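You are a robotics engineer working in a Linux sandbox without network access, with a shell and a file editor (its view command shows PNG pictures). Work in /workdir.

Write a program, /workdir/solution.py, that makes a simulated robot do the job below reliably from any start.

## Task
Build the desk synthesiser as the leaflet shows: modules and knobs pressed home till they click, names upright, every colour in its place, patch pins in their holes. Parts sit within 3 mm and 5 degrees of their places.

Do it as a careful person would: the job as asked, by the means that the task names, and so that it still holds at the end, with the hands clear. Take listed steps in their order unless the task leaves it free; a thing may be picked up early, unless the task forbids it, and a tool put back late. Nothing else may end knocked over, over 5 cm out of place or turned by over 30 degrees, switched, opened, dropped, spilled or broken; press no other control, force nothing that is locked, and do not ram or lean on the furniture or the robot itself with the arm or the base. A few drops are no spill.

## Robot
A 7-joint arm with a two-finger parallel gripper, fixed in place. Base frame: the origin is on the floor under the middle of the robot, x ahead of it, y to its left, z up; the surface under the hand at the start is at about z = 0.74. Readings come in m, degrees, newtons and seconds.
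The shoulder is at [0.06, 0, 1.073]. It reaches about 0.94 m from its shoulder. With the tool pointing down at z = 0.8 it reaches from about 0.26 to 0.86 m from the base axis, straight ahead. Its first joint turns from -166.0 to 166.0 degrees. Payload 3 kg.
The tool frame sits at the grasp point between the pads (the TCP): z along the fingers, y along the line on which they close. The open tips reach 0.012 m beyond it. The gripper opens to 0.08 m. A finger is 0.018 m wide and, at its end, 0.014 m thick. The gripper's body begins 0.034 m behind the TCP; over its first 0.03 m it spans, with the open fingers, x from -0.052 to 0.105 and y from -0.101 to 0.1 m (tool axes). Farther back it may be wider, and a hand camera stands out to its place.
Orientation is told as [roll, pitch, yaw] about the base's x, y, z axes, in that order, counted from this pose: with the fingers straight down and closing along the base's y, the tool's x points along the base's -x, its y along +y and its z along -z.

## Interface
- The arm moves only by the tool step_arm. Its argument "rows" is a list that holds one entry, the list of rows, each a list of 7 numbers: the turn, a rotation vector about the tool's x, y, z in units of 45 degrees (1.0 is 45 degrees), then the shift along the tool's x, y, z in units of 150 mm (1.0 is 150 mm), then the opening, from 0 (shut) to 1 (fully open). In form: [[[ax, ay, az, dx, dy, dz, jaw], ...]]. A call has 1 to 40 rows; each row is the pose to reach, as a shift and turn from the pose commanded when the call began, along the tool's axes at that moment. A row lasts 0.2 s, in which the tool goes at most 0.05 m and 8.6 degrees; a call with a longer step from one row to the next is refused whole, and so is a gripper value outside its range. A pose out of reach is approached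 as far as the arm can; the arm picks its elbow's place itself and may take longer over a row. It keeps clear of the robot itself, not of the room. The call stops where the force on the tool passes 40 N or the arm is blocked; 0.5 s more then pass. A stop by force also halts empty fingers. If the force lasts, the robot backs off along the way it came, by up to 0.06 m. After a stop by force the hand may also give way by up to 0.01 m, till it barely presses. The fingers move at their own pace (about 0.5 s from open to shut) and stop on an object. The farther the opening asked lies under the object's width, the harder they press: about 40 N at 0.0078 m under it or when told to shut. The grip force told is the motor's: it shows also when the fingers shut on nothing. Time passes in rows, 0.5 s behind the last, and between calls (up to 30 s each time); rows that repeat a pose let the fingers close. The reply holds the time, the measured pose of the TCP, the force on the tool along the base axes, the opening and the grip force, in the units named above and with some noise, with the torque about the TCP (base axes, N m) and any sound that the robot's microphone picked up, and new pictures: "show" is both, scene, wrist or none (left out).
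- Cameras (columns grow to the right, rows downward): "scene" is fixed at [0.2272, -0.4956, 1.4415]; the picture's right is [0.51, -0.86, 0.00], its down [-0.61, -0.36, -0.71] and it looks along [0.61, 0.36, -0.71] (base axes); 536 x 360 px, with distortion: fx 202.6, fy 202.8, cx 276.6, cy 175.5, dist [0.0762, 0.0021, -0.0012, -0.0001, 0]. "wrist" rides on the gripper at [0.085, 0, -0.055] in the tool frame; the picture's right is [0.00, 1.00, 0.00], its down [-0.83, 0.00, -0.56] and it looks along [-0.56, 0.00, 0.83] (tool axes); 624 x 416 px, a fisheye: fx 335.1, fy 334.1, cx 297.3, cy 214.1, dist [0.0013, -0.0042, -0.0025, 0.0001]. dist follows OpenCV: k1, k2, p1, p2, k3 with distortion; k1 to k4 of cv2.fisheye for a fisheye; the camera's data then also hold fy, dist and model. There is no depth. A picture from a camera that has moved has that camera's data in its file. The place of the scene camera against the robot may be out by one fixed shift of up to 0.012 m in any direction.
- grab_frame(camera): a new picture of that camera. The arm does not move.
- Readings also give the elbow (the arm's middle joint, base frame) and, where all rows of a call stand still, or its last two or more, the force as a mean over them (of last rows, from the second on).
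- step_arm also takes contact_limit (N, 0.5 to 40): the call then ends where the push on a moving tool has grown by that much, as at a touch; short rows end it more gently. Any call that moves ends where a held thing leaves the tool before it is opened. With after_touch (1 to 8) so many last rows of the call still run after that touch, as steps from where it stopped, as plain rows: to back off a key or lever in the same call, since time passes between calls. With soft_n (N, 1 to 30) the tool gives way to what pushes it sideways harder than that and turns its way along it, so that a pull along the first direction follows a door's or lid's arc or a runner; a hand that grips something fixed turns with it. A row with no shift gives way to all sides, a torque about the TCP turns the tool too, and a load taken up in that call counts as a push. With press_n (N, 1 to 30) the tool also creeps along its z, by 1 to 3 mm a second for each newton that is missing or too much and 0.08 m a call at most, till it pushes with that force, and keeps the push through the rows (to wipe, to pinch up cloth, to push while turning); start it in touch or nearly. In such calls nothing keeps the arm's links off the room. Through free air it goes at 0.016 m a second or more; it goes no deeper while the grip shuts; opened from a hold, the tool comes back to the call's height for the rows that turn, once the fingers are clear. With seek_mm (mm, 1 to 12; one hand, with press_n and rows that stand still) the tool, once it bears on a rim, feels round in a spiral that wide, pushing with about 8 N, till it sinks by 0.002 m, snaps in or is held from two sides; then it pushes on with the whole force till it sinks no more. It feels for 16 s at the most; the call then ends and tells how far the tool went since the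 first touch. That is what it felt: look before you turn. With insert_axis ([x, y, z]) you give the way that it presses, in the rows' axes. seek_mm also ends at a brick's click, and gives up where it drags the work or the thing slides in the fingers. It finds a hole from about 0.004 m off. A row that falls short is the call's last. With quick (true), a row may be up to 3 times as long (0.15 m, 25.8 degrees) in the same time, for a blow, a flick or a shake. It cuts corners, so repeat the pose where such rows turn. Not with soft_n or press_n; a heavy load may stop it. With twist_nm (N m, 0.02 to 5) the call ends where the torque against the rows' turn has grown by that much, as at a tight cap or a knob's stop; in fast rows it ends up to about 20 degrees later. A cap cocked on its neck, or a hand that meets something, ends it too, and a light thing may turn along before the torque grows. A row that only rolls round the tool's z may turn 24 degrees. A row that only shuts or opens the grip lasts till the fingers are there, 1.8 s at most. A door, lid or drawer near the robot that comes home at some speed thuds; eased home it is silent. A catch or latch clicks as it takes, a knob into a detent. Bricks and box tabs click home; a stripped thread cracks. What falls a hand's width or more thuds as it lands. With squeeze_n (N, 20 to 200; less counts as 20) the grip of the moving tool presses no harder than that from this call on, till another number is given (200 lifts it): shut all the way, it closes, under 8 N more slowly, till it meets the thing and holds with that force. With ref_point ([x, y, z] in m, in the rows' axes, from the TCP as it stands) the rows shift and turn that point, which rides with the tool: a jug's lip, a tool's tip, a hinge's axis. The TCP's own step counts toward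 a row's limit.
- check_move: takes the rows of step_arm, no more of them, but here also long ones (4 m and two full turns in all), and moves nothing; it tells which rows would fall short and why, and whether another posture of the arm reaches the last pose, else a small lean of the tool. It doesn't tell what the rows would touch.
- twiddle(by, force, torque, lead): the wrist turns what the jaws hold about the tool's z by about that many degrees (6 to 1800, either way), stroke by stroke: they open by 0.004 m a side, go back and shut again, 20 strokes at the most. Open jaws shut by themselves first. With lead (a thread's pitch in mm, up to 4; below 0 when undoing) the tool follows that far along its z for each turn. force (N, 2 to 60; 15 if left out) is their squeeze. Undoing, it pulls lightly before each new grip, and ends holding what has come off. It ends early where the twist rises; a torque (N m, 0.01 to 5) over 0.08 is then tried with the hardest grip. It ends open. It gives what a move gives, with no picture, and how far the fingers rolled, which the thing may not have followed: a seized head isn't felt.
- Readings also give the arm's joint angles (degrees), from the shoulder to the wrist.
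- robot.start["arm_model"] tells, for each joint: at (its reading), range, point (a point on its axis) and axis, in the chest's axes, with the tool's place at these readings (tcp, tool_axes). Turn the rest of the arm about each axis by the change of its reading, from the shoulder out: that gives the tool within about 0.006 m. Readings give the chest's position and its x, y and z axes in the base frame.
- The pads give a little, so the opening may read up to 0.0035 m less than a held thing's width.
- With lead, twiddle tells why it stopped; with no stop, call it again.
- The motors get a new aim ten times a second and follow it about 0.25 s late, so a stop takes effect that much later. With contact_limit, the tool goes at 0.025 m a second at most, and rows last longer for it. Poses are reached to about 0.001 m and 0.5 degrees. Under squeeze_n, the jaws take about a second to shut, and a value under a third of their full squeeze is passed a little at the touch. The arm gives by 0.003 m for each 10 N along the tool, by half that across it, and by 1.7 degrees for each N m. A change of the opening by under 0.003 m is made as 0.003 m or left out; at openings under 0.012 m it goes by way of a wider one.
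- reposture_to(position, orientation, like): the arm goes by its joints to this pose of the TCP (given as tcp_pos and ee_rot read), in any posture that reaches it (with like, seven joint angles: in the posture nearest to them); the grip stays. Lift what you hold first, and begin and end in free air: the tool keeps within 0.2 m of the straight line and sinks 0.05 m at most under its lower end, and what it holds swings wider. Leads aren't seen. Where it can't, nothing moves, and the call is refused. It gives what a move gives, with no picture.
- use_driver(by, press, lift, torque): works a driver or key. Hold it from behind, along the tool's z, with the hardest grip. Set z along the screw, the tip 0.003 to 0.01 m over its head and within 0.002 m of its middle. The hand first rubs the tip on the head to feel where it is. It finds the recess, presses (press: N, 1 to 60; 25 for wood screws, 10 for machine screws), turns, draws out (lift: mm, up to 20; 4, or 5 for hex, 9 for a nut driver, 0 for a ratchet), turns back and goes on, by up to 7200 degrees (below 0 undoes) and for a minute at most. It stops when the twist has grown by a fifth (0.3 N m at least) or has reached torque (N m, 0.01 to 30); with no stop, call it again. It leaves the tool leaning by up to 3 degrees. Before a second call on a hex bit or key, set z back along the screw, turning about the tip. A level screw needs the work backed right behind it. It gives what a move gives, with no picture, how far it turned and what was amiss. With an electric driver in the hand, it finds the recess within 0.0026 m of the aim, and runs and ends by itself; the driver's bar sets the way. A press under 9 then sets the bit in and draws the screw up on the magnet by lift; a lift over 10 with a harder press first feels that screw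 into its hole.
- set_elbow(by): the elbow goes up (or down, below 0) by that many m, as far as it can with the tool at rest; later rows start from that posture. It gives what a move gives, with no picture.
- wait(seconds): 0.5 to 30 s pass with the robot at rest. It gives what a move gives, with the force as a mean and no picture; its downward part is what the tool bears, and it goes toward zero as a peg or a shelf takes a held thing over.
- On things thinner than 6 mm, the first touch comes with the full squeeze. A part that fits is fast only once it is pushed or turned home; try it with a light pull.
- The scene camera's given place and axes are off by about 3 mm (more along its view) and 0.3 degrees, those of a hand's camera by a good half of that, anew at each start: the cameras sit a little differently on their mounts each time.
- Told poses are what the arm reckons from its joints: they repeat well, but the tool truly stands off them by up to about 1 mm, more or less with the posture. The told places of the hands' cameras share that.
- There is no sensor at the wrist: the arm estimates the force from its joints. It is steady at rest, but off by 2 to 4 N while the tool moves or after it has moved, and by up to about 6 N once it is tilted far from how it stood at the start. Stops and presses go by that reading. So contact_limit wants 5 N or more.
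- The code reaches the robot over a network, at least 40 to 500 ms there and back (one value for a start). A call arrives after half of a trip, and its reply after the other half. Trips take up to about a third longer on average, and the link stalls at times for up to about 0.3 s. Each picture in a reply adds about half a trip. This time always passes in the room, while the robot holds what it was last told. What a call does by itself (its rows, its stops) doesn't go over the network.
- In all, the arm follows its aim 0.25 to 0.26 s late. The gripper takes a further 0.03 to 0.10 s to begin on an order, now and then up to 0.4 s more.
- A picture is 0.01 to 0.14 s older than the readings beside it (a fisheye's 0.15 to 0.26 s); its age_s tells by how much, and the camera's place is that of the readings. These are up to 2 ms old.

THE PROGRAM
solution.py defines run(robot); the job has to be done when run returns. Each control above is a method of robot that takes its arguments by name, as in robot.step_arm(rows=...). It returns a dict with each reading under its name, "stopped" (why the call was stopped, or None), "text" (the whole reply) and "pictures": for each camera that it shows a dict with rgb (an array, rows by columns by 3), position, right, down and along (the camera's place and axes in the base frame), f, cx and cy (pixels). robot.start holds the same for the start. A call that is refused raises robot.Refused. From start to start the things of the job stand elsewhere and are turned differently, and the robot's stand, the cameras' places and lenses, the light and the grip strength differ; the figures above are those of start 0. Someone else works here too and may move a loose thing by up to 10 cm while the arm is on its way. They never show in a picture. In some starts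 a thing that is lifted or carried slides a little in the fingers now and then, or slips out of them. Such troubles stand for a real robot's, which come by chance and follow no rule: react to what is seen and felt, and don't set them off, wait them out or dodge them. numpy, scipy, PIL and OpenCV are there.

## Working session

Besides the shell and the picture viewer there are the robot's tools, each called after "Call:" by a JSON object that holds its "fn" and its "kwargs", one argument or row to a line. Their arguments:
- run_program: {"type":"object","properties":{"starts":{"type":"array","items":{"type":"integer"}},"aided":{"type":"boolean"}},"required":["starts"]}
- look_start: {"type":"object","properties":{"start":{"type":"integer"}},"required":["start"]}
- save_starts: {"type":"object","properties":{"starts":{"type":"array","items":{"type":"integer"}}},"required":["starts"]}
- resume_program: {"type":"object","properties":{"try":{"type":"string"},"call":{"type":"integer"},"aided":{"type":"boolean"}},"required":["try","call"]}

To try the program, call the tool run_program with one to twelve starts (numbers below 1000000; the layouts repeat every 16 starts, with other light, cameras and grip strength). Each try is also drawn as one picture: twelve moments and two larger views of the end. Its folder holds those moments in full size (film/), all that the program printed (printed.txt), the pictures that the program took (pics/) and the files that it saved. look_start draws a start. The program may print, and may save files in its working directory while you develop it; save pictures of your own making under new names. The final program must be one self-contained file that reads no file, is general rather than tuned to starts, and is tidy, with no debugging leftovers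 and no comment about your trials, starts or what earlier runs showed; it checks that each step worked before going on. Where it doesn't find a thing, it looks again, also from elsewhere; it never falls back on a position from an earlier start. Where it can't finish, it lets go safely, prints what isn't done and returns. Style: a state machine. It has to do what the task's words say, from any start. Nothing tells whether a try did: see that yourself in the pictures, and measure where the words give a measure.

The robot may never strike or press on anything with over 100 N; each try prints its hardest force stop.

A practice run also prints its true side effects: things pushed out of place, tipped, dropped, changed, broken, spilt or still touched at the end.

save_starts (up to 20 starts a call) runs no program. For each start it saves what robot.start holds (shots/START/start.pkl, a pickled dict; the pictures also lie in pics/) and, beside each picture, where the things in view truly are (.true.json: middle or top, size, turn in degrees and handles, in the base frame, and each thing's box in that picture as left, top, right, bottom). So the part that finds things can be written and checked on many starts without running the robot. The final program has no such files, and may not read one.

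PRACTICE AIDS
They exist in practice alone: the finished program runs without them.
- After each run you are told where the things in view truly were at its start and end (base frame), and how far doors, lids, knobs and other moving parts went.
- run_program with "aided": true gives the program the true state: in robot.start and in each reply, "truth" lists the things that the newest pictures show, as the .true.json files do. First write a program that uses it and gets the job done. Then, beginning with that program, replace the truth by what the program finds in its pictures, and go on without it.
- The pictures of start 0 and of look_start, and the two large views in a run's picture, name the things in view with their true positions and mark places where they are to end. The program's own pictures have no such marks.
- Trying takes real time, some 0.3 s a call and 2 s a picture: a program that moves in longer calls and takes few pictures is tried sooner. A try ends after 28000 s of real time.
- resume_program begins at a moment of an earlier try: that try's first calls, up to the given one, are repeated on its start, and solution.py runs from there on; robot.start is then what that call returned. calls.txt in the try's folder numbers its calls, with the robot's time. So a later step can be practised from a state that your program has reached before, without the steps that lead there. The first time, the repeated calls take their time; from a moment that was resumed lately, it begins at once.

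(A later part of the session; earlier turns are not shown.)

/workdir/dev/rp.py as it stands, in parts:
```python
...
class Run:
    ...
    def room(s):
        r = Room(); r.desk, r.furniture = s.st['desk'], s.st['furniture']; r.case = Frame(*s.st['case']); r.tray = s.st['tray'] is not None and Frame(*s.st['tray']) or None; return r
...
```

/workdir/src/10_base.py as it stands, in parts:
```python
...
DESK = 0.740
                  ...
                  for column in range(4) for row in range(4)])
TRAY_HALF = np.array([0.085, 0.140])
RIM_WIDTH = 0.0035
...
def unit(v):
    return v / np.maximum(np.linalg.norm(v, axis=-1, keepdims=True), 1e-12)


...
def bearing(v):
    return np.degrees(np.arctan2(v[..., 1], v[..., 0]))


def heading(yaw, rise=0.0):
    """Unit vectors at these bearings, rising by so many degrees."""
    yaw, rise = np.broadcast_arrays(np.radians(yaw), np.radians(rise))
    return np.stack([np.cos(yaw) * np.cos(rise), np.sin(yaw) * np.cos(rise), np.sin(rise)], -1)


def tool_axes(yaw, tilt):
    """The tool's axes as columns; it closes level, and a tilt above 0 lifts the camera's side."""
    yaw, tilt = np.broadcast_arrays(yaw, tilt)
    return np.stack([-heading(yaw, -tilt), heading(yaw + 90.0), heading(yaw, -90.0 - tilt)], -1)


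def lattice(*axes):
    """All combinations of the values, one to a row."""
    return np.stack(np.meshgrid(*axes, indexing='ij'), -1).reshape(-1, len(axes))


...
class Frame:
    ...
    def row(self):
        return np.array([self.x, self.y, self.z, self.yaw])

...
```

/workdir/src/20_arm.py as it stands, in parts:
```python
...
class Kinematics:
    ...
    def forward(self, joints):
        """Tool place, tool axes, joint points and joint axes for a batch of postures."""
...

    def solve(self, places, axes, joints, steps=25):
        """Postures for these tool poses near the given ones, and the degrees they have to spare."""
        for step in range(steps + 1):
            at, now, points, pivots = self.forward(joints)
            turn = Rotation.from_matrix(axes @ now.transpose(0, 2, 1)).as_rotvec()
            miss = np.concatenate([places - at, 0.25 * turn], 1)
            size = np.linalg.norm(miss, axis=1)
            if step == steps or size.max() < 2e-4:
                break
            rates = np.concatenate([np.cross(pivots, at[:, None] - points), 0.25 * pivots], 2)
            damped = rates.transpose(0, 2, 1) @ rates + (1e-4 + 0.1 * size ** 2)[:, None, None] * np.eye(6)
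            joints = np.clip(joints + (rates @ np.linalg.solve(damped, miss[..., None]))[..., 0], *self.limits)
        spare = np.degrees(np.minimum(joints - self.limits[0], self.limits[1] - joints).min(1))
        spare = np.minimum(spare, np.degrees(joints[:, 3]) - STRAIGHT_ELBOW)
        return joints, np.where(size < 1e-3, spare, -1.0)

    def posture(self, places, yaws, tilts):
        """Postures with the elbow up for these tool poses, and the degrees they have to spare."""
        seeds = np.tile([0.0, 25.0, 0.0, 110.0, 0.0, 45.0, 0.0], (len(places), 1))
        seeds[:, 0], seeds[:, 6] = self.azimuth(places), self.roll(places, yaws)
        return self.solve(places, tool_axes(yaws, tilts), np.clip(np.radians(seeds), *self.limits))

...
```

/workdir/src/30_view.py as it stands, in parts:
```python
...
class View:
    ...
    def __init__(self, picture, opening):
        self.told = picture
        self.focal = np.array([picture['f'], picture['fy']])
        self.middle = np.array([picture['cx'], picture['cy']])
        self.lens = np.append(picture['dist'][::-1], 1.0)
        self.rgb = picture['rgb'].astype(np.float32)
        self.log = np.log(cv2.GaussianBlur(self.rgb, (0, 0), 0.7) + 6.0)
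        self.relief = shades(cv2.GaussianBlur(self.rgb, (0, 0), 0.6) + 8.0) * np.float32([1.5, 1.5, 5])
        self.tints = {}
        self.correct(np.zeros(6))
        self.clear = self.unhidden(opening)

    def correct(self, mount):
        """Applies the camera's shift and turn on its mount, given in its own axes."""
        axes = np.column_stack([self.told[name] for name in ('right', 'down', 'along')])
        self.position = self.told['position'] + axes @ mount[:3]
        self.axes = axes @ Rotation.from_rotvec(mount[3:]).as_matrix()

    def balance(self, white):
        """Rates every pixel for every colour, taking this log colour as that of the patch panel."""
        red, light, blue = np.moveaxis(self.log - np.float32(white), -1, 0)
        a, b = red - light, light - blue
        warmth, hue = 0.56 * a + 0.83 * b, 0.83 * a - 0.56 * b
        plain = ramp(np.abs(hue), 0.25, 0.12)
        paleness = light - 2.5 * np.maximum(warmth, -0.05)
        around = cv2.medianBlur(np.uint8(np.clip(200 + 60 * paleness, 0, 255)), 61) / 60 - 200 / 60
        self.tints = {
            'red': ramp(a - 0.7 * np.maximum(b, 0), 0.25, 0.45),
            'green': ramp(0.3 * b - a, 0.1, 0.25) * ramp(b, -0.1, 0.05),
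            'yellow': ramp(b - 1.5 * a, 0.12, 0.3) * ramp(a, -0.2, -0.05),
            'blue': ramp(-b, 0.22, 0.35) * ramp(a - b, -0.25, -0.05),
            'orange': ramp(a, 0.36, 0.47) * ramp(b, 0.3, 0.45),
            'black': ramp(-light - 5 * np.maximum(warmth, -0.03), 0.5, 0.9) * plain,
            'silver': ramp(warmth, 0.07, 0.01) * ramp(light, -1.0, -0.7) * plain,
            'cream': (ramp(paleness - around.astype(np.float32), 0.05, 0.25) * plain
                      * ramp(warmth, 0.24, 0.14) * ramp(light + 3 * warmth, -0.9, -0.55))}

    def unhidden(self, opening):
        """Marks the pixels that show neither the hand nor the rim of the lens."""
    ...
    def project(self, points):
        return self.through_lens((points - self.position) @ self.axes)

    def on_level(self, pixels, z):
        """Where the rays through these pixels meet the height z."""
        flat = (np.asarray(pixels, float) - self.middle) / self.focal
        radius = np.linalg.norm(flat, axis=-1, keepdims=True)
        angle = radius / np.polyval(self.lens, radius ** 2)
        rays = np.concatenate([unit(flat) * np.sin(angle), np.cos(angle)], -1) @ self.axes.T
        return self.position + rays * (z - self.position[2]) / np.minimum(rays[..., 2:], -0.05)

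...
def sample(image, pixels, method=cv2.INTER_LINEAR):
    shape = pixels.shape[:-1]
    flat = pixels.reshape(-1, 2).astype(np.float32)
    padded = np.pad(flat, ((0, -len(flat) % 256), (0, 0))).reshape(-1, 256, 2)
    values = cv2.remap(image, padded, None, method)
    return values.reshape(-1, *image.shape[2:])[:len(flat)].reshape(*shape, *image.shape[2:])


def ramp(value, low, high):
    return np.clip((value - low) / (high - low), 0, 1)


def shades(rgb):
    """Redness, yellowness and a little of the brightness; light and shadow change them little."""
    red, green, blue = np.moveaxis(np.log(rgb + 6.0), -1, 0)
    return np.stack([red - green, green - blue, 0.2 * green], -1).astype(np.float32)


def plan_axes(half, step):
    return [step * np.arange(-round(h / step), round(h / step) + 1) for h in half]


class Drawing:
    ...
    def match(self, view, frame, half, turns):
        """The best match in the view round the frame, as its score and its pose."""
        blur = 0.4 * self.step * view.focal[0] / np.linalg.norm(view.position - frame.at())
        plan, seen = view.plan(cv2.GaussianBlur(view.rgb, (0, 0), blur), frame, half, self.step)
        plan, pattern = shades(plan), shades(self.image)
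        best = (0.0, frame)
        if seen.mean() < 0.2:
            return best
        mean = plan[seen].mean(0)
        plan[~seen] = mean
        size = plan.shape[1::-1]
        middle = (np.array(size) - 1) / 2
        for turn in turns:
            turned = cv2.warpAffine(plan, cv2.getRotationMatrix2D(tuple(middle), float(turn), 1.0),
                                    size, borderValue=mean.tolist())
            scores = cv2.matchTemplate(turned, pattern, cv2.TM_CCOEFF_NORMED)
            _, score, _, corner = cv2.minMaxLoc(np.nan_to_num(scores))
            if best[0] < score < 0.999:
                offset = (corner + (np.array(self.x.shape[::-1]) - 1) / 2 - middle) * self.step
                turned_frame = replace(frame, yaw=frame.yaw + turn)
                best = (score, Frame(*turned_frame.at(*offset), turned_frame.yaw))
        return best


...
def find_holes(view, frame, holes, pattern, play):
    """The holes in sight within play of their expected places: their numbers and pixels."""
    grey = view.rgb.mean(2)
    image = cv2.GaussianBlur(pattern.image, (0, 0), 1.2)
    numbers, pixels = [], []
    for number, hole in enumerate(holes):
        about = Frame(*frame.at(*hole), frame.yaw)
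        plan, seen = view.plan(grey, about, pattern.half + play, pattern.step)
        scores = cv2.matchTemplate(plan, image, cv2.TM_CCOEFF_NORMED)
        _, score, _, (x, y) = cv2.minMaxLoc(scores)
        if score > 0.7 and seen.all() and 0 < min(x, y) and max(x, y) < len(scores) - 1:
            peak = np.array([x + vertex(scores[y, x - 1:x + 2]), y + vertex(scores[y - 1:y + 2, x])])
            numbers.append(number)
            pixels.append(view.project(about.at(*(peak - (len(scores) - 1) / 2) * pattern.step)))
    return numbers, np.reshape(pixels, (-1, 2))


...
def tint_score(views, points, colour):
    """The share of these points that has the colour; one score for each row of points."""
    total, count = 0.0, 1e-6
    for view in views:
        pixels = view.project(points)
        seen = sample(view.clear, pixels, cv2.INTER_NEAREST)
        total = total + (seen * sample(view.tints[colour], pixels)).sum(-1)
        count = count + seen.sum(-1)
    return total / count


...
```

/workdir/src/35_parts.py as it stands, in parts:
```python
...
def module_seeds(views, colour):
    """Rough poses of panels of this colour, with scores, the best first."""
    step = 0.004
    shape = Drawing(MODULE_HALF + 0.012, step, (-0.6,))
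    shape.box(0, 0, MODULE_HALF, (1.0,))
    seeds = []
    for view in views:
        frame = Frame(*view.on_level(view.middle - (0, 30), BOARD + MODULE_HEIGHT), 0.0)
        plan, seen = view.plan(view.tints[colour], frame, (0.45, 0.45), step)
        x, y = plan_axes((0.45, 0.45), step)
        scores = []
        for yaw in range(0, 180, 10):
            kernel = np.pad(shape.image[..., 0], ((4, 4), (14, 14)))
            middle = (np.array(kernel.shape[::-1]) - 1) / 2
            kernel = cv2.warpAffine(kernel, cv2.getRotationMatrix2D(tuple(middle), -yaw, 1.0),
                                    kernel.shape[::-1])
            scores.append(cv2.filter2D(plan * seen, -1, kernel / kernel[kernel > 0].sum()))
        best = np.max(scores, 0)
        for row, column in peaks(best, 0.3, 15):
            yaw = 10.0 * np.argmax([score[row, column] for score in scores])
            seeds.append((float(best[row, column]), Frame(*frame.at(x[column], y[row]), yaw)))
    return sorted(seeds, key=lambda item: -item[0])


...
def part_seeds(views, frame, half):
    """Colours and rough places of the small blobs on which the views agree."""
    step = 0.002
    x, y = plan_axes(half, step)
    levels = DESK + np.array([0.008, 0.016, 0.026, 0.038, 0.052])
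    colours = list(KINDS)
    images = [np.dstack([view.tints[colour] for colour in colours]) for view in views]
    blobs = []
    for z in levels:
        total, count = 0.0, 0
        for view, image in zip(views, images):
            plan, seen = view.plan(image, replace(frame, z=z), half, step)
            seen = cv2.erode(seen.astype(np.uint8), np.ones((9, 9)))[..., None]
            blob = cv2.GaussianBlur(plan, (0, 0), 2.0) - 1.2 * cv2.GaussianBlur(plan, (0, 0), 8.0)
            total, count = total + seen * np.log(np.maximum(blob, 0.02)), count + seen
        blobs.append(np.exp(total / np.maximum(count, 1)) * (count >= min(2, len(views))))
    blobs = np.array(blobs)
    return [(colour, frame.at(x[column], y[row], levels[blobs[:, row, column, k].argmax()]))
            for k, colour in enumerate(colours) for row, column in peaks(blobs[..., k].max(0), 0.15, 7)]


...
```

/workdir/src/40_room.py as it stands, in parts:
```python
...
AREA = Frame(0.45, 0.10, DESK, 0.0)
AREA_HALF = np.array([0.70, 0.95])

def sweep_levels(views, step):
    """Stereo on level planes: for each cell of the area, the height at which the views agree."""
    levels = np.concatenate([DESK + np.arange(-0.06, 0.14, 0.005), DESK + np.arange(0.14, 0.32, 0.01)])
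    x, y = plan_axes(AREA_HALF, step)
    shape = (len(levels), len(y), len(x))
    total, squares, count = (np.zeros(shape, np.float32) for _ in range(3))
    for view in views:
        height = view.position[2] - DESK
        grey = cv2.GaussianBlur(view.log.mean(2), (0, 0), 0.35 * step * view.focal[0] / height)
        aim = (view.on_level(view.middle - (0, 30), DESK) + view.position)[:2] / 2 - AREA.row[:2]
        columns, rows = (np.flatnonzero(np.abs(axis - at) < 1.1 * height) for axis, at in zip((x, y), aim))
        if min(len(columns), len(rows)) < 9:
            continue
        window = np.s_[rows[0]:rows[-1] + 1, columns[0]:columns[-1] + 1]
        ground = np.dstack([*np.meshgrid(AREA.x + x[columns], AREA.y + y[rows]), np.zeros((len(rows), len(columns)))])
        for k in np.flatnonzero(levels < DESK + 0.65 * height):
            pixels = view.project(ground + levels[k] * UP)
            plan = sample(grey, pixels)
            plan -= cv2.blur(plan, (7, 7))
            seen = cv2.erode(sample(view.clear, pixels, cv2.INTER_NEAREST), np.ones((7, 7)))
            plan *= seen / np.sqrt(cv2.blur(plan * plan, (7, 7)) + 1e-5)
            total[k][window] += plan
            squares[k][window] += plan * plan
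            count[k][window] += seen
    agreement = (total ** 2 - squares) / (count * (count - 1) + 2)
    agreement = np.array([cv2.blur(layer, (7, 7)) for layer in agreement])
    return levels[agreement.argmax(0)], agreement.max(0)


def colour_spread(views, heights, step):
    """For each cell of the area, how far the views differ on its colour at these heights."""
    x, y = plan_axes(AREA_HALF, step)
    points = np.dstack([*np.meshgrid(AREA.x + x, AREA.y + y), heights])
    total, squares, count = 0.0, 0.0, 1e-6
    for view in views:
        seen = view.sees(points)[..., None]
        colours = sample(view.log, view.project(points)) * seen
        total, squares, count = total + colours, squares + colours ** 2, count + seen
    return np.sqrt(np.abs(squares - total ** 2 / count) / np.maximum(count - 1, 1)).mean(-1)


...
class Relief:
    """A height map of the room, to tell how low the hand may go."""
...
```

```bash
cd /workdir; cat src/50_job.py; cat dev/tail.py; ls dev; ls
```

```text
# ----------------------------------------------------------------------------------- the job

MOST_TRIES = 10
ENTRY = {'module': 0.027, 'knob': 0.010, 'pin': 0.013}
CLICK_FORCE = 28.0


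def leaflet():
    """The seats in the order in which the leaflet fills them."""
    modules = [Seat(f'{name} module', 'module', colour, x, 0.0) for (name, colour, _), x in zip(MODULES, BAYS)]
    knobs = [Seat(f'{place} knob of the {module.name}', 'knob', colour, module.x, y, module)
             for module, (_, _, colours) in zip(modules, MODULES)
             for place, colour, y in zip(('upper', 'lower'), colours, SHAFTS)]
    pins = [Seat(f'{colour} pin in {hole}', 'pin', colour, *HOLES[4 * 'ABCD'.index(hole[0]) + int(hole[1]) - 1])
            for colour, hole in PINS]
    return modules + knobs + pins


class Job:
    """The state machine: each state does one step, checks it and returns the next state."""

    def __init__(self, robot):
        self.arm, self.room = Arm(robot), Room()
        self.kinematics = self.arm.kinematics
        self.pilot = Pilot(self.arm, self.room)
        self.eyes = Eyes(self.pilot)
        self.seats = leaflet()
        self.views = []
        self.seat = self.part = self.grasp = self.home = None
        self.seated = False
        self.searches = self.reviews = self.hindrances = 0

    def run(self):
        state = self.find_case
        while state:
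            try:
                state = state()
            except Slipped:
                state = self.after_slip
            except Hindered:
                state = self.back_off

    @property
    def open_seats(self):
        return [seat for seat in self.seats if seat not in self.room.fitted]

    @property
    def wanted_modules(self):
        return [seat.colour for seat in self.open_seats if seat.kind == 'module']

    def overview(self, azimuth, outward):
        """A picture from high over this bearing, with the camera's side toward the robot or away."""
        target = np.append(self.kinematics.shoulder[:2], DESK) + (0.55 if outward else 0.68) * heading(azimuth)
        yaw, tilt = (azimuth + 180.0, 40.0) if outward else (azimuth, 15.0)
        return self.eyes.picture_from(Pose(sighting(target, yaw, tilt, 0.5), yaw, tilt))

    # Getting to know the room.

    def find_case(self):
        """Looks round till the case is in sight, then charts the desk about it."""
        for azimuth in (25, -10, 60, 95, -45, 130, -80):
            self.views.append(self.overview(azimuth, outward=False))
            score, case = search(self.views[-1:], lambda step: draw_case(step, 0), PATCH_PANEL)[0]
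            if score > 0.62:
                break
        else:
            score, case = search(self.views, lambda step: draw_case(step, 0), PATCH_PANEL)[0]
        middle = self.kinematics.azimuth(case.at())
        self.views += [self.overview(middle + turn, outward=False) for turn in (-70, -35, 0, 35)]
        self.views += [self.overview(middle + turn, outward=True) for turn in (52, 17, -17, -52)]
        self.room.case = search(self.views, lambda step: draw_case(step, 0), PATCH_PANEL)[0][1]
        self.room.chart(self.views)
        return self.calibrate

    def calibrate(self):
        """Measures the case, and the camera's mount with it, on the patch holes from four sides."""
        eyes, room = self.eyes, self.room
        if not (eyes.look_at_case() or eyes.look_at_case((-0.05, 0.05))):
            return self.finish
        middle, views = room.case.at(*HOLES.mean(0)), []
        for turn, tilt, distance in ((170, 10, 0.2), (70, 10, 0.2), (0, 20, 0.26), (-70, 0, 0.18))[::-1]:
            yaws = self.kinematics.azimuth(middle) + turn + np.array([0, -20, 20, -40, 40])
            views += eyes.look(middle, distance, yaws=yaws, tilt=tilt)
        for play in (0.007, 0.002):
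            room.case = fit_case(views, room.case, play, eyes.mount) or room.case
        eyes.white = panel_colour(eyes.adjust(views), room.case)
        self.views = eyes.adjust(self.views + views)
        eyes.look_at_case()
        return self.find_parts

    def find_parts(self):
        """Finds the modules, the tray, and the knobs and pins on and round it."""
        eyes, room = self.eyes, self.room
        eyes.find_modules(self.views, self.wanted_modules)
        trays = []
        for score, tray in search(self.views, draw_tray, BOARD)[:5]:
            quality, tray = fit_tray(nearest(self.views, tray.at(), 4) or self.views, replace(tray, z=RIM), 0.006)
            trays.append((score + 2 * quality - room.case.covers(tray.at(), CASE_HALF + 0.06), tray))
        tray = max(trays, key=lambda item: item[0])[1]
        close = [view for y, side in ((-0.13, 0.09), (0.0, -0.09), (0.13, 0.09))
                 for view in eyes.look(tray.at(0.0, y), 0.29, (-side, side), tray.yaw + BROADSIDE)]
        room.tray = fit_tray(close, tray, 0.003)[1]
        self.views += close
        room.chart(self.views)
        eyes.find_small_parts(close, room.tray, 0.27)
        return self.choose

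    def search_again(self):
        """Looks over the desk for a missing part, from other places each time."""
        self.searches += 1
        eyes, room = self.eyes, self.room
        yaws = 75.0 * self.searches + np.arange(0.0, 360.0, 30.0)
        toward_tray = unit(room.tray.at(z=DESK) - room.case.at(z=DESK))
        row = room.case.at(z=DESK) + np.outer((-0.2, -0.35, 0.0, -0.5, 0.2), toward_tray)
        tray = [room.tray.at(x, y) for x, y in ((0, 0), (0, 0.15), (0, -0.15), (-0.14, 0.08), (-0.14, -0.08))]
        for point in [*row, *tray] if self.seat.kind == 'module' else [*tray, *row[::-1]]:
            self.scan(point + 0.03 * heading(130.0 * self.searches), 0.27, 0.17, yaws)
            if any(part.failures < 3 for part in self.candidates()):
                return self.choose
        self.seat.tries += 3
        return self.choose

    def scan(self, point, distance, reach, yaws=None):
        """Takes a stereo pair of this place and renews what is known of the parts there."""
        views = self.eyes.look(point, distance, (-distance / 4, distance / 4), yaws)
        if self.seat.kind == 'module':
            self.eyes.find_modules(views, [self.seat.colour], Frame(*point, 0.0), reach + 0.06)
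        else:
            self.eyes.find_small_parts(views, Frame(*point, 0.0), reach)
        return views

    # One part after the other.

    def candidates(self):
        return [part for part in self.room.loose if (part.kind, part.colour) == (self.seat.kind, self.seat.colour)]

    def choose(self):
        """Takes up the leaflet's next seat and the most promising part for it."""
        ready = [seat for seat in self.open_seats if seat.tries < MOST_TRIES and seat.base not in self.open_seats]
        if not ready:
            return self.review
        self.seat = ready[0]
        parts = [part for part in self.candidates() if part.failures < 5]
        if not parts:
            return self.search_again
        self.part = max(parts, key=lambda part: part.quality - 0.15 * part.failures)
        return self.inspect

    def inspect(self):
        """Looks closely at the chosen part, which may have been moved since it was last seen."""
        self.seat.tries += 1
        known = self.part
        yaws = 100.0 * known.failures + np.arange(0.0, 360.0, 30.0) if known.failures else None
        views = self.scan(known.centre, 0.22, 0.06, yaws)
        same = [part for part in self.candidates() if part is not known
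                and np.linalg.norm(part.centre - known.centre) < 0.04]
        if not same:
            self.room.loose = [part for part in self.room.loose if part is not known]
            if known.kind != 'module':
                self.eyes.find_small_parts(views, known.frame, 0.16)
            return self.choose
        self.part = min(same, key=lambda part: np.linalg.norm(part.centre - known.centre))
        for seat in self.open_seats:
            if self.part.sits_like(seat.part(self.room.case)):
                self.seat = seat
                return self.adopt
        if self.part.kind == 'knob':
            self.eyes.find_bore(self.part, views)
        return self.plan if self.part.way_known else self.give_up_part

    def adopt(self):
        """Leaves a part that is found in its seat there, and presses it if it has to click."""
        self.room.loose.remove(self.part)
        self.home, self.seated = self.seat.part(self.room.case), True
        return self.check if self.part.kind == 'pin' else self.press_home

    def give_up_part(self):
        self.part.failures += 1
        return self.choose

    def plan(self):
        """Chooses a grasp that leads to the seat, or else to a place where the part lies better."""
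        part, planner = self.part, Planner(self.kinematics, self.room, self.part)
        lying = part.kind != 'module' and not part.standing
        grasps = planner.grasps(part)
        if lying and (not grasps or grasps[0].value < 1.2):
            grasps += [grasp for skew in (-12, 12, -24, 24) for grasp in planner.grasps(part, skew)]
            grasps.sort(key=lambda grasp: -grasp.value)
        homes = [self.seat.part(self.room.case)]
        if part.kind == 'pin' and lying:
            homes += self.room.block_homes(part)
        for least in (1.3, -np.inf):
            good = [grasp for grasp in grasps if grasp.value > least]
            for self.home in homes:
                self.grasp = planner.direct(good, self.home)
                if self.grasp:
                    return self.grip
            self.home, self.grasp = None, planner.indirect(good, part) if part.kind != 'module' else None
            if self.grasp:
                return self.grip
            if lying and part.failures < 3 and not any(grasp.value > 0.8 for grasp in grasps) and planner.rolling(part):
                return self.roll
        return self.give_up_part

    def roll(self):
        """Rolls a hemmed-in part into the open under the shut fingertips."""
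        pose, shift = Planner(self.kinematics, self.room, self.part).rolling(self.part)
        self.arm.opening = 0.0
        self.pilot.travel(pose.moved(0.012 * UP))
        self.arm.go(pose.moved(-0.001 * UP), step=0.002, contact_limit=6.0)
        self.arm.ease()
        self.arm.go(self.arm.pose.moved(shift), step=0.003)
        self.arm.rise(0.03)
        self.part.centre = self.part.centre + shift / 2
        return self.inspect

    def grip(self):
        """Closes on the part and lifts it, if the fingers get down and find its width."""
        arm, grasp = self.arm, self.grasp
        arm.opening = grasp.opening
        self.pilot.travel(grasp.pose.moved(0.02 * UP))
        if arm.feel_to(grasp.pose) < 0.002:
            arm.shut()
            if abs(arm.width + 0.001 - grasp.width) < 0.001 + 0.07 * grasp.width:
                self.room.loose.remove(self.part)
                grasp.centre[[0, 2]] = ((self.part.centre - arm.place) @ arm.axes)[[0, 2]]
                arm.held_width = arm.width
                arm.rise(0.018)
                return self.insert if self.home else self.set_down
            arm.open_to(grasp.opening)
        arm.rise(0.03)
        self.part.failures += 1
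        return self.inspect

    def carry_to(self, pose):
        self.pilot.travel(pose, (self.part.bulk() - self.grasp.pose.place) @ self.grasp.pose.axes)

    def release(self):
        self.arm.open_to(self.grasp.width + 0.007)
        self.arm.rise(0.035)

    def insert(self):
        """Brings the held part into its bay, shaft or hole, and presses what has to click."""
        arm, kind = self.arm, self.part.kind
        fitting = Planner(self.kinematics, self.room).fitting(self.grasp, self.home)
        if not fitting:
            return self.set_down
        pose, clicks = fitting[0], arm.clicks
        self.carry_to(pose.moved((ENTRY[kind] + 0.007) * UP))
        if arm.feel_to(pose.moved(0.0015 * UP)) > 0.004:
            arm.ease()
            arm.press(10.0, rows=3, seek_mm=5)
        if arm.place[2] - pose.place[2] > ENTRY[kind] - 0.004:
            arm.rise(0.015)
            self.part.failures += 1
            return self.set_down
        if kind != 'pin' and arm.clicks == clicks:
            arm.press(CLICK_FORCE)
        self.release()
        if not self.room.case.covers(self.home.centre, CASE_HALF):
            return self.left_at(self.home)
        self.seated = arm.clicks > clicks
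        return self.check if kind == 'pin' or self.seated else self.press_home

    def press_home(self):
        """Presses a part that has not clicked with the shut fingertips."""
        arm, home = self.arm, self.home
        top = home.centre + (TAB_HEIGHT if home.kind == 'module' else LENGTH[home.kind] / 2) * UP
        pose, clicks = Planner(self.kinematics, self.room).touching(top, arm.pose.yaw), arm.clicks
        arm.shut()
        self.pilot.travel(pose.moved(0.016 * UP))
        arm.feel_to(pose)
        arm.press(30.0, rows=10)
        arm.rise(0.03)
        self.seated = self.seated or arm.clicks > clicks
        return self.check

    def check(self):
        """Looks whether the part is in its place, and where the case now stands."""
        views = self.eyes.look_at_case() or self.eyes.look_at_case((-0.05, 0.05))
        if self.seated or views and self.eyes.in_place(views, self.seat.part(self.room.case)):
            self.room.fitted.append(self.seat)
        else:
            self.scan(self.home.centre, 0.22, 0.12)
        return self.choose

    def set_down(self):
        """Puts the held part down: a module where it came from, a knob or pin to suit the next grasp."""
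        resting = None
        if self.part.kind != 'module':
            resting = Planner(self.kinematics, self.room).resting(self.grasp, self.part)
        pose, part = resting[:2] if resting else (self.grasp.pose, self.part)
        self.carry_to(pose.moved(0.012 * UP))
        self.arm.feel_to(pose)
        self.arm.ease()
        self.release()
        if self.home:
            self.eyes.look_at_case()
        return self.left_at(part)

    def left_at(self, part):
        self.part = replace(part, failures=self.part.failures if self.home else 0)
        self.room.loose.append(self.part)
        return self.inspect if self.seat.tries < MOST_TRIES else self.choose

    # Mishaps, and the end.

    def after_slip(self):
        """Looks for the part that has left the fingers."""
        under = np.append(self.arm.place[:2], DESK)
        self.arm.rise(0.04)
        self.arm.rest(8)
        self.scan(under, 0.27, 0.17)
        return self.choose

    def back_off(self):
        """Frees the hand after a move that failed, puts down what it holds and tries anew."""
        self.hindrances += 1
        if self.hindrances > 12:
            return self.finish
        self.arm.rise(0.04)
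        if self.arm.held_width:
            return self.set_down
        if self.seat is None:
            return self.find_case
        self.seat.tries += 1
        return self.give_up_part if self.part else self.choose

    def review(self):
        """Looks over the finished work once more, and goes back to what is not in its place."""
        self.reviews += 1
        views = self.eyes.look_at_case((-0.05, 0.05))
        amiss = [seat for seat in self.room.fitted if views and seat.kind == 'pin'
                 and not self.eyes.in_place(views, seat.part(self.room.case))]
        self.room.fitted = [seat for seat in self.room.fitted if seat not in amiss]
        return self.choose if amiss and self.reviews < 3 else self.finish

    def finish(self):
        """Leaves the hand open and clear of the desk, and tells what is not done."""
        for seat in self.open_seats:
            print(f'Not done: the {seat.name}.')
        try:
            if self.arm.held_width:
                self.arm.feel_to(self.arm.pose.at_height(DESK + 0.012))
            self.arm.open_to(self.arm.width + 0.01)
            self.arm.go(self.arm.pose.at_height(max(self.arm.place[2], DESK + 0.25)))
        except (Slipped, Hindered):
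            print('The hand could not be drawn back.')


def run(robot):
    Job(robot).run()


# ---- dev tail ----
import pickle, time, traceback, functools
np.set_printoptions(suppress=True, precision=4, linewidth=200)
LOG, NOTES = [], []
QUIET = ('clock', 'tcp_pos', 'ee_rot', 'wrist_force', 'moment', 'grip_width', 'finger_force', 'joint angles', 'elbow', 'chest position', 'chest axes', 'mean force', "joints allow a turn about the tool's z of")
def strip(r):
    r = dict(r); r['pictures'] = {k: {a: b for a, b in v.items() if a != 'rgb'} for k, v in r.get('pictures', {}).items()}; return r
class Proxy:
    def __init__(s, robot):
        s.r, s.start, s.Refused, s.calls = robot, robot.start, robot.Refused, [('start', {}, strip(robot.start))]
    def __getattr__(s, name):
        def call(**kw):
            try: r = getattr(s.r, name)(**kw)
            except s.Refused as e:
                s.calls.append((name, kw, str(e))); LOG.append(f'    #{len(s.calls)-1} REFUSED {e}'); raise
            s.calls.append((name, kw, strip(r)))
            extra = [l for l in r['text'].split('\n') if l.split(':')[0] not in QUIET and 'picture' not in l[:12]]
            o = ' '.join(f'{k}={v}' for k, v in kw.items() if k in ('contact_limit', 'press_n', 'seek_mm')) + (' PIC' if r.get('pictures') else '')
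            LOG.append(f"    #{len(s.calls)-1} {name[:4]} n{len(kw.get('rows',[[]])[0])} {o} t{r['clock']:.0f} {r['tcp_pos']} F{r['wrist_force']} w{r['grip_width']} {r['stopped'] or ''} {' | '.join(extra)[:260]}")
            return r
        return call
def pp(p): return p and f'{p.colour} {p.kind} {p.centre.round(4)} ax{p.axis.round(2)} q{p.quality:.2f} f{p.failures}'
def traced(name, fn):
    @functools.wraps(fn)
    def g(self, *a, **k):
        LOG.append(f'{name} [{self.seat and self.seat.name} try {self.seat and self.seat.tries}]'); t0 = time.process_time()
        if name in ('after_slip', 'back_off', 'search_again', 'press_home', 'give_up_part', 'roll', 'adopt'): NOTES.append(f'{name}@{len(self.arm.robot.calls)}')
        try: r = fn(self, *a, **k)
        except (Slipped, Hindered) as e: LOG.append(f'  !! {e!r}'); raise
        if name in ('inspect', 'choose'): LOG.append(f'  part {pp(self.part)}')
        if name == 'inspect' and r.__name__ == 'choose': NOTES.append(f'gone@{len(self.arm.robot.calls)}')
        if name == 'grip' and r.__name__ == 'inspect': NOTES.append(f'missed@{len(self.arm.robot.calls)}')
        if name == 'insert' and r.__name__ == 'set_down': NOTES.append(f'noentry@{len(self.arm.robot.calls)}')
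        if name == 'insert': LOG.append(f'  held c{self.grasp.centre.round(4)}')
        if name == 'check' and self.seat not in self.room.fitted: NOTES.append(f'unseen@{len(self.arm.robot.calls)}')
        if name == 'plan' and self.grasp: g_ = self.grasp; LOG.append(f'  grasp {g_.pose.place.round(4)} yaw {g_.pose.yaw:.0f} tilt {g_.pose.tilt} open {g_.opening:.3f} c{g_.centre.round(4)} lean {g_.lean:.0f} v{g_.value:.2f} -> {self.home and self.home.centre}')
        if name in ('calibrate', 'check'): LOG.append(f'  case {self.room.case.row} mount {self.eyes.mount}')
        if name in ('find_parts', 'search_again', 'after_slip'): LOG.append(f'  tray {self.room.tray.row}'); LOG.extend('  loose ' + pp(p) for p in sorted(self.room.loose, key=lambda p: (p.kind, p.colour)))
        if time.process_time() - t0 > 4: LOG.append(f'  cpu {time.process_time() - t0:.0f}')
        return r
    return g
for _n in 'find_case calibrate find_parts search_again choose inspect adopt give_up_part plan roll grip insert press_home check set_down after_slip back_off review finish'.split():
    if hasattr(Job, _n): setattr(Job, _n, traced(_n, getattr(Job, _n)))
def run(robot):
    px = Proxy(robot); job = Job(px); t0 = time.time()
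    try: job.run()
    except Exception: LOG.append(traceback.format_exc()); print(traceback.format_exc()[-700:])
    open('log.txt', 'w').write('\n'.join(LOG) + '\n'); pickle.dump(px.calls, open('calls.pkl', 'wb'))
    pickle.dump(dict(mount=job.eyes.mount, white=job.eyes.white, desk=job.room.desk, furniture=job.room.furniture, case=job.room.case and job.room.case.row, tray=job.room.tray and job.room.tray.row), open('state.pkl', 'wb'))
    print('fitted', len(job.room.fitted), 'calls', len(px.calls), 'real', round(time.time() - t0), *NOTES[:25])
__pycache__
a.py
build.sh
cal.pkl
cc005.pkl
data.py
ds.py
geo.py
ins.py
kin.py
lg.sh
lib0.py
m1.py
m2.py
mont.py
parts.pkl
rp.py
sol.py
t1.py
t2.py
t3.py
t4.py
t5.py
t6.py
t_bore.py
t_case.py
t_f.py
t_f2.py
t_f3.py
t_f4.py
t_f5.py
t_mod.py
t_parts.py
t_plan.py
t_room.py
t_room2.py
t_room3.py
t_room4.py
t_tray.py
t_tray2.py
tail.py
tray.pkl
tray2.pkl
dev
pics
runs
shots
solution.py
src
start0
v
```

```bash
cd /workdir; ls runs | tail -5; ls runs/017* | head -20; cat dev/lg.sh; grep -l "pop" runs/017*/*/log.txt; for f in $(grep -l "pop" runs/017*/*/log.txt); do echo $f; grep -B4 -A7 "pop" $f | cut -c1-330; done
```

```text
017_start55
017_start56
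017_start57
017_start58
017_start59
runs/017_start48:
calls.txt
film
film.png
pics
printed.txt
solution.py

runs/017_start49:
calls.pkl
calls.txt
film
film.png
log.txt
pics
printed.txt
solution.py
state.pkl

runs/017_start50:
#!/bin/sh
# lg.sh run first last: log lines between two call numbers
awk -v a=$2 -v b=$3 '/^    #/{n=substr($1,2)+0} n>=a-1&&n<=b' runs/*$1/log.txt | grep -v '^  loose' | sed -E 's/stopped in row ([0-9]+): ([^;]{0,40})[^|]*/S\1:\2/; s/contact_limit/cl/; s/stops so far[^|]*//; s/\| stopped in row.*//' | cut -c1-${4:-170}grep: runs/017*/*/log.txt: No such file or directory
grep: runs/017*/*/log.txt: No such file or directory
```

```bash
cd /workdir; cat dev/rp.py dev/ins.py dev/build.sh; free -m; nproc
```

```text
"""Offline access to a debug run: R=Run('016_start35'); R.view(n), R.room()."""
from ds import *
import glob, json
class Run:
    def __init__(s, name):
        s.d = glob.glob(f'/workdir/runs/*{name}')[-1] + '/'; s.calls = pickle.load(open(s.d + 'calls.pkl', 'rb')); s.st = pickle.load(open(s.d + 'state.pkl', 'rb'))
        s.pics = [i for i, c in enumerate(s.calls) if i and not isinstance(c[2], str) and c[2].get('pictures')]
        s.files = dict(zip(s.pics, sorted(glob.glob(s.d + 'pics/*_wrist.png'), key=lambda f: int(os.path.basename(f).split('_')[0]))[1:]))
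        s.K = Kinematics(s.calls[0][2])
    def reply(s, n):
        r = dict(s.calls[n][2]); r['pictures'] = {k: dict(v) for k, v in r['pictures'].items()}
        if n in s.files: r['pictures']['wrist']['rgb'] = cv2.imread(s.files[n])[..., ::-1].copy()
        return r
    def view(s, n):
        r = s.reply(n); v = View(r['pictures']['wrist'], r['grip_width']); v.correct(s.st['mount']); v.name = n
        if s.st['white'] is not None: v.balance(s.st['white'])
        return v
    def views(s, a, b): return [s.view(n) for n in s.pics if a <= n <= b]
    def room(s):
        r = Room(); r.desk, r.furniture = s.st['desk'], s.st['furniture']; r.case = Frame(*s.st['case']); r.tray = s.st['tray'] is not None and Frame(*s.st['tray']) or None; return r
    def eyes(s):
        e = Eyes.__new__(Eyes); e.room = s.room(); e.kinematics = s.K; return e
def roommap(room, txt=''):
    z = cv2.dilate(Relief(room).heights, np.ones((3, 3)))[::4, ::4]
    col = cv2.applyColorMap(np.clip((z - 0.70) / 0.3 * 255, 0, 255).astype(np.uint8), cv2.COLORMAP_JET)[..., ::-1].copy()
    h, w = room.desk.shape; col = col[:h, :w]; col[(room.desk == 0) & (z[:h, :w] < .741)] = 0
    im = np.transpose(col, (1, 0, 2))[::-1, ::-1].astype(np.uint8).copy()[20:300, 40:440]; cv2.putText(im, txt, (2, 14), 0, .5, (255, 255, 255)); return im
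from rp import *
import re
def axes_of(r): return Rotation.from_euler('xyz', r['ee_rot'], degrees=True).as_matrix() @ tool_axes(0.0, 0.0)
def insertions(d):
    calls=pickle.load(open(d+'/calls.pkl','rb')); L=open(d+'/log.txt').read().split('\n'); out=[]
    for i,l in enumerate(L):
        if not l.startswith('insert'): continue
        ns=[]
        for m in L[i+1:]:
            if not m.startswith('    #'): break
            ns.append(int(m.split()[0][1:]))
        f=[n for n in ns if 'contact_limit' in calls[n][1]]
        if not f: continue
        n=f[0]; p=calls[n-1][2]; A=axes_of(p); goal=np.array(p['tcp_pos'])+A@np.array(calls[n][1]['rows'][0][-1][3:6])*.15
        kind='knob' if 'knob' in l else 'pin' if 'pin' in l else 'module'
        seek=[k for k in ns if 'seek_mm' in calls[k][1]]; last=[k for k in ns if 'press_n' in calls[k][1]]
        yaw=bearing(A[:,1])-90; H=np.array([heading(yaw),heading(yaw+90)])
        txt=' '.join(calls[k][2]['text'] for k in ns if not isinstance(calls[k][2],str))
        e1=np.array(calls[n][2]['tcp_pos'])-goal; e2=np.array(calls[(last or f)[-1]][2]['tcp_pos'])-goal
        out.append(dict(kind=kind,n=n,seek=bool(seek),e1=e1*1000,e2=e2*1000,H=H,pop='pop' in txt,snap='snap' in txt,tilt=calls[n][2]['ee_rot'][1],yaw=yaw,tilt2=calls[(last or f)[-1]][2]['ee_rot'][:2],stop='40 N' in ''.join(calls[k][2]['stopped'] or '' for k in ns)))
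    return out
if __name__=='__main__':
    kind=sys.argv[2]
    for d in sorted(glob.glob(f'/workdir/runs/{sys.argv[1]}*')):
        if not os.path.exists(d+'/calls.pkl'): continue
        I=[i for i in insertions(d) if i['kind']==kind]
        print(d[-8:],' '.join(f"{'S' if i['seek'] else 'd'}{'!POP' if i['pop'] else ''}{'' if i['snap'] or kind=='pin' else '!no'}({i['e2'][0]:.1f},{i['e2'][1]:.1f}|{(i['H']@(i['e2']-i['e1']))[0]:.1f},{(i['H']@(i['e2']-i['e1']))[1]:.1f})" for i in I))
#!/bin/sh
# build.sh: dev/sol.py only; build.sh dbg: solution.py with the debug tail; build.sh final: plain solution.py
cd /workdir && cat src/*.py > dev/sol.py
[ "$1" = dbg ] && cat dev/sol.py dev/tail.py > solution.py
[ "$1" = final ] && cp dev/sol.py solution.py
python3 -m py_compile dev/sol.py
               total        used        free      shared  buff/cache   available
Mem:            3984         342        3535          13         329        3642
Swap:              0           0           0
2
```

```bash
cd /workdir; for f in $(grep -l "pop" runs/017*/log.txt); do echo $f; grep -B4 -A6 "pop" $f | cut -c1-360; done; python3 dev/ins.py 017 knob
```

```text
runs/017_start56/log.txt
    #100 step n2  t320 [0.6644, 0.173, 0.7759] F[1.3, -2.1, 1.1] w0.0144  
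insert [upper knob of the oscillator module try 1]
    #101 step n15  t324 [0.5425, 0.5346, 0.8167] F[0.0, -0.5, 2.3] w0.0144  
    #102 step n4 contact_limit=8.0 t326 [0.5443, 0.5348, 0.8073] F[-2.1, -0.5, 2.3] w0.0144 stopped in row 4: the force on the tool changed by as much as was asked; the commanded pose now lies on the row's line, as far along as the tool got stopped in row 4: the force on the tool changed by as much as was asked; the commanded pose now lies on the row's line,
    #103 step n3 press_n=10.0 seek_mm=5 t329 [0.5457, 0.537, 0.7976] F[-0.5, -1.5, 2.3] w0.0144 stopped in row 3: it sank and bears again, or is held from two sides; the commanded pose is now the measured one the tool went since the first touch: [0.0014, 0.002, -0.0098] | heard: pop | stopped in row 3: it sank and bears again, or is held from two sides; the 
    #104 step n6 press_n=28.0 t331 [0.5458, 0.5361, 0.7965] F[-9.4, -11.3, 29.4] w0.0144  heard: snap, snap
    #105 step n1  t332 [0.5458, 0.5362, 0.7965] F[-5.3, -7.0, 19.8] w0.0144  
    #106 step n2  t334 [0.5459, 0.5361, 0.7965] F[1.0, 0.2, 3.1] w0.0234  
    #107 step n3  t336 [0.5454, 0.5374, 0.8231] F[0.1, -0.7, 0.7] w0.0234  
  held c[0.0004 0.     0.0069]
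check [upper knob of the oscillator module try 1]
--
    #127 step n2  t383 [0.65, -0.0032, 0.775] F[0.0, -0.8, 0.2] w0.0144  
insert [upper knob of the filter module try 1]
    #128 step n19  t387 [0.535, 0.4886, 0.8202] F[-2.1, -0.8, 0.0] w0.0144  
    #129 step n4 contact_limit=8.0 t389 [0.5357, 0.4881, 0.8126] F[-1.2, 1.5, 0.6] w0.0144 stopped in row 4: the force on the tool changed by as much as was asked; the commanded pose now lies on the row's line, as far along as the tool got stopped in row 4: the force on the tool changed by as much as was asked; the commanded pose now lies on the row's line, 
    #130 step n3 press_n=10.0 seek_mm=5 t395 [0.5352, 0.4877, 0.8046] F[1.6, 1.9, 3.6] w0.0144 stopped in row 3: it sank and bears again, or is held from two sides; the commanded pose is now the measured one the tool went since the first touch: [-0.0006, -0.0013, 0.001] | heard: pop | stopped in row 3: it sank and bears again, or is held from two sides; the 
    #131 step n6 press_n=28.0 t397 [0.5355, 0.4885, 0.8027] F[-3.9, -5.8, 27.5] w0.0144  heard: snap
    #132 step n1  t399 [0.5356, 0.4885, 0.8028] F[0.1, -1.2, 19.0] w0.0144  
    #133 step n2  t401 [0.5357, 0.4887, 0.8022] F[0.5, -1.3, 0.9] w0.0224  
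    #134 step n3  t402 [0.5351, 0.4869, 0.8293] F[-0.6, 1.0, 0.7] w0.0224  
  held c[-0.0056 -0.      0.0087]
check [upper knob of the filter module try 1]
_start49 S(-0.2,2.1|-0.4,-2.3) S!no(-1.5,5.0|-1.5,5.2) S(0.8,1.7|1.6,1.6) S(-1.4,0.2|1.1,-0.1) d(-0.3,0.5|-0.2,-0.0) S(-0.0,1.3|0.4,0.6) d(0.9,-0.1|-0.2,-0.3) d(-0.1,1.4|0.2,0.5) d(0.6,0.4|0.3,0.3) d(1.3,0.2|-0.7,0.3)
_start50 d(0.9,0.2|1.0,0.4) d(1.7,0.1|0.8,0.3) d(0.5,-0.2|-0.7,-0.0) S(0.5,-1.4|0.4,-1.3) d(0.7,-0.3|0.8,0.2) S(0.6,-0.6|0.7,-0.9) d(1.2,-1.3|0.9,-0.2) S(0.2,-1.2|-0.2,-1.5) S(-1.5,-0.8|-2.3,-1.4)
_start51 S(0.3,-2.2|-1.8,0.8) S(1.5,-0.9|1.5,-1.8) S(0.2,0.2|0.2,0.4) d(1.5,0.4|1.1,0.3) S(0.8,2.1|1.2,1.4) S(0.6,0.6|-0.1,-0.4) S(-0.0,2.2|0.6,2.0) S(-0.1,2.7|0.6,2.4) S(-1.3,2.3|-0.9,-2.8)
_start53 S(0.3,-2.3|-2.1,0.7) S(0.2,-1.4|-0.8,-1.0) S(-0.8,-1.8|-0.6,-2.1) d(0.1,-0.4|0.0,0.4) S(1.5,-1.0|1.3,-1.1) S(-0.8,-0.6|-1.3,-0.1) S(0.6,-4.1|-4.2,0.4) S(-0.3,0.2|-0.6,-0.5) d(2.1,0.2|1.1,-0.2)
_start54 S(-0.3,0.0|-0.5,1.2) d(0.4,1.3|0.9,0.5) S(-0.5,1.3|1.1,0.9) d(-0.0,0.2|0.1,-0.1) S(-1.2,-0.3|-1.5,-0.5) S(-0.4,-1.2|-1.4,-0.7) S(-0.4,0.1|-0.6,0.5) d(0.4,-0.4|0.0,-0.2) S(2.6,-1.4|2.0,-1.9)
_start56 S!POP(1.6,1.1|1.6,1.2) d(0.5,1.6|-0.2,0.4) S!POP(-0.6,0.2|0.4,-0.1) S(1.7,1.0|3.8,1.1) S(1.0,0.1|0.2,-0.5) d(-0.2,0.4|-0.1,0.3) S(-0.9,-0.5|0.1,-2.0) d(0.3,-0.4|-0.3,-0.1) S(0.9,-1.9|1.5,-2.3)
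_start59 S(0.6,-1.5|0.1,1.6) S(2.0,-1.2|-1.1,0.7) S(1.9,-0.7|-1.1,1.3) S(2.9,-0.8|3.3,-0.8) S(1.1,-1.3|1.0,-2.3) d(1.2,0.2|0.1,0.3) S(0.5,-0.7|-1.0,0.6) d(2.1,0.7|1.3,0.6) S(-0.9,0.2|-1.2,0.9)
```

```bash
cd /workdir; python3 - <<'E'
import re
def sub(f, a, b, n=1):
    s=open(f).read(); assert s.count(a)>=1, (f,a); 
    if n==1: assert s.count(a)==1,(f,a,s.count(a))
    open(f,'w').write(s.replace(a,b))
sub('src/10_base.py','[0.085, 0.140]','[0.085, 0.145]')
# memory
sub('src/30_view.py','''        self.rgb = picture['rgb'].astype(np.float32)
        self.log = np.log(cv2.GaussianBlur(self.rgb, (0, 0), 0.7) + 6.0)
        self.relief = shades(cv2.GaussianBlur(self.rgb, (0, 0), 0.6) + 8.0) * np.float32([1.5, 1.5, 5])
''','''        self.rgb = picture['rgb']
        self.log = np.log(self.blurred(0.7) + 6.0)
        self.relief = shades(self.blurred(0.6) + 8.0) * np.float32([1.5, 1.5, 5])
''')
sub('src/30_view.py','''    def correct(self, mount):''','''    def blurred(self, pixels):
        return cv2.GaussianBlur(np.float32(self.rgb), (0, 0), pixels)

    def tint(self, colour):
        return self.tints[colour] / np.float32(255)

    def correct(self, mount):''')
sub('src/30_view.py','        self.tints = {\n','        tints = {\n')
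sub('src/30_view.py','''ramp(light + 3 * warmth, -0.9, -0.55))}
''','''ramp(light + 3 * warmth, -0.9, -0.55))}
        self.tints = {colour: np.uint8(np.rint(255 * tint)) for colour, tint in tints.items()}
''')
sub('src/30_view.py','view.plan(cv2.GaussianBlur(view.rgb, (0, 0), blur), frame','view.plan(view.blurred(blur), frame')
sub('src/30_view.py','grey = view.rgb.mean(2)','grey = view.rgb.mean(2, dtype=np.float32)')
sub('src/30_view.py','(seen * sample(view.tints[colour], pixels)).sum(-1)','(seen * sample(view.tints[colour], pixels)).sum(-1) / 255')
sub('src/35_parts.py','view.plan(view.tints[colour], frame','view.plan(view.tint(colour), frame')
sub('src/35_parts.py','''    images = [np.dstack([view.tints[colour] for colour in colours]) for view in views]
''','')
sub('src/35_parts.py','''        for view, image in zip(views, images):
''','''        for view in views:
            image = np.dstack([view.tint(colour) for colour in colours])
''')
s=open('src/40_room.py').read()
a=s.index('def sweep_levels'); b=s.index('def colour_spread')
s=s[:a]+'''def texture_agreement(views, greys, z, step):
    """For each cell of the area, how well the views agree on its texture at the height z."""
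    x, y = plan_axes(AREA_HALF, step)
    total, squares, count = np.zeros((3, len(y), len(x)), np.float32)
    for view, grey in zip(views, greys):
        height = view.position[2] - DESK
        aim = (view.on_level(view.middle - (0, 30), DESK) + view.position)[:2] / 2 - AREA.row[:2]
        columns, rows = (np.flatnonzero(np.abs(axis - at) < 1.1 * height) for axis, at in zip((x, y), aim))
        if min(len(columns), len(rows)) < 9 or z > DESK + 0.65 * height:
            continue
        window = np.s_[rows[0]:rows[-1] + 1, columns[0]:columns[-1] + 1]
        pixels = view.project(lattice(AREA.y + y[rows], AREA.x + x[columns], z)[:, [1, 0, 2]])
        pixels = pixels.reshape(len(rows), len(columns), 2)
        plan = sample(grey, pixels)
        plan -= cv2.blur(plan, (7, 7))
        seen = cv2.erode(sample(view.clear, pixels, cv2.INTER_NEAREST), np.ones((7, 7)))
        plan *= seen / np.sqrt(cv2.blur(plan * plan, (7, 7)) + 1e-5)
        total[window] += plan
        squares[window] += plan * plan
        count[window] += seen
    return cv2.blur((total ** 2 - squares) / (count * (count - 1) + 2), (7, 7))


def sweep_levels(views, step):
    """Stereo on level planes: for each cell of the area, the height at which the views agree best."""
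    greys = [cv2.GaussianBlur(view.log.mean(2), (0, 0), 0.35 * step * view.focal[0] / (view.position[2] - DESK))
             for view in views]
    level, best = DESK, -np.inf
    for z in DESK + np.append(np.arange(-0.06, 0.14, 0.005), np.arange(0.14, 0.32, 0.01)):
        agreement = texture_agreement(views, greys, z, step)
        level, best = np.where(agreement > best, z, level), np.maximum(agreement, best)
    return level, best


'''+s[b:]
open('src/40_room.py','w').write(s)
# links
sub('src/20_arm.py','''    def solve(self, places''','''    def links(self, joints):
        """For each posture, the middles of balls that stand for the wrist and the forearm."""
        tcp, axes, points, pivots = self.forward(joints)
        wrist, side, back = points[:, 5], pivots[:, 5], unit(points[:, 3] - points[:, 5])
        balls = [tcp - length * axes[:, :, 2] for length in (0.15, 0.21, 0.27)]
        balls += [wrist + aside * side + behind * back for aside, behind in (
            (-0.01, 0.0), (0.04, 0.0), (0.085, 0.0), (0.065, 0.07), (0.055, 0.14), (0.02, 0.21), (0.0, 0.3))]
        return np.stack(balls, 1)

    def solve(self, places''')
E
sh dev/build.sh; cat dev/ds.py | head -20
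cat > dev/t_link.py <<'E'
from rp import *
for st in (49,50,51,53,54,56,59):
    R=Run(f'017_start{st}'); room=R.room(); rel=Relief(room); K=R.K
    ns=[i for i,c in enumerate(R.calls) if not isinstance(c[2],str)]
    J=np.radians([R.calls[i][2]['joint angles'] for i in ns]); B=K.links(J)
    cl=(B[...,2]-0.055-rel.height(B,0.048)); m=cl.min(1)
    P=np.array([R.calls[i][2]['tcp_pos'] for i in ns]); A=np.array([Rotation.from_euler('xyz',R.calls[i][2]['ee_rot'],degrees=True).as_matrix()@tool_axes(0.,0.) for i in ns])
    yaw=bearing(A[:,:,1])-90; tilt=np.degrees(np.arctan2(-(A[:,:,2]*heading(yaw)).sum(1),-A[:,2,2]))
    Jn,sp=K.posture(P,yaw,tilt); Bn=K.links(Jn); mn=(Bn[...,2]-0.055-rel.height(Bn,0.048)).min(1)
    o=np.argsort(m); seen=[]; out=[]
    for i in o:
        if all(abs(ns[i]-s)>8 for s in seen):
            seen.append(ns[i]); out.append(f'#{ns[i]} {1000*m[i]:.0f}/{1000*mn[i]:.0f} b{cl[i].argmin()} t{tilt[i]:.0f}')
        if len(out)>5: break
    print(st,' | '.join(out))
E
cd dev; python3 t_link.py
```

```text
import data, pickle, os, time, sys
from sol import *
from geo import save
np.set_printoptions(suppress=True, precision=4, linewidth=200)
def view(s, n, mount=None):
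    f = data.DIRS[s] + n + '.pkl'
    if not os.path.exists(f): return None
    r = data.load(f); v = View(r['pictures']['wrist'], r['grip_width']); v.name = n
    if mount is not None: v.correct(mount)
    return v
def views(s, pre, mount=None):
    return [v for v in (view(s, f'{p}{i}', mount) for p in pre.split() for i in range(6)) if v is not None]
truth = data.truth
CAL = pickle.load(open('/workdir/dev/cal.pkl', 'rb')) if os.path.exists('/workdir/dev/cal.pkl') else {}
_W={}
def wviews(s, pre):
    m,row=CAL[s]
    if s not in _W: _W[s]=panel_colour(views(s,'cal',m),Frame(*row))
    V=views(s,pre,m)
    for v in V: v.balance(_W[s])
49 #317 6/11 b5 t45 | #366 18/18 b0 t50 | #307 26/27 b2 t45 | #343 27/28 b2 t45 | #247 28/28 b2 t45 | #326 48/55 b5 t45
50 #564 42/41 b0 t50 | #640 42/42 b0 t50 | #617 43/42 b0 t50 | #662 43/42 b0 t50 | #534 47/46 b0 t45 | #585 54/54 b0 t50
51 #315 14/14 b2 t50 | #290 41/41 b0 t50 | #257 42/42 b0 t50 | #302 66/67 b0 t-32 | #347 67/67 b0 t-32 | #173 67/67 b0 t-0
53 #302 10/10 b2 t50 | #340 31/30 b0 t59 | #323 41/42 b0 t50 | #258 53/53 b0 t50 | #280 54/54 b0 t50 | #190 55/59 b5 t50
54 #286 41/41 b0 t50 | #265 41/42 b0 t50 | #320 42/42 b0 t50 | #340 42/42 b0 t50 | #383 42/42 b0 t50 | #404 53/53 b0 t45
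56 #295 42/43 b0 t58 | #314 47/43 b3 t-32 | #244 53/53 b0 t50 | #223 69/34 b5 t-32 | #279 69/66 b0 t-32 | #71 76/76 b6 t0
59 #284 33/50 b5 t-32 | #251 34/34 b5 t40 | #365 43/45 b5 t50 | #397 44/48 b5 t50 | #321 53/53 b0 t50 | #301 53/51 b5 t50
```

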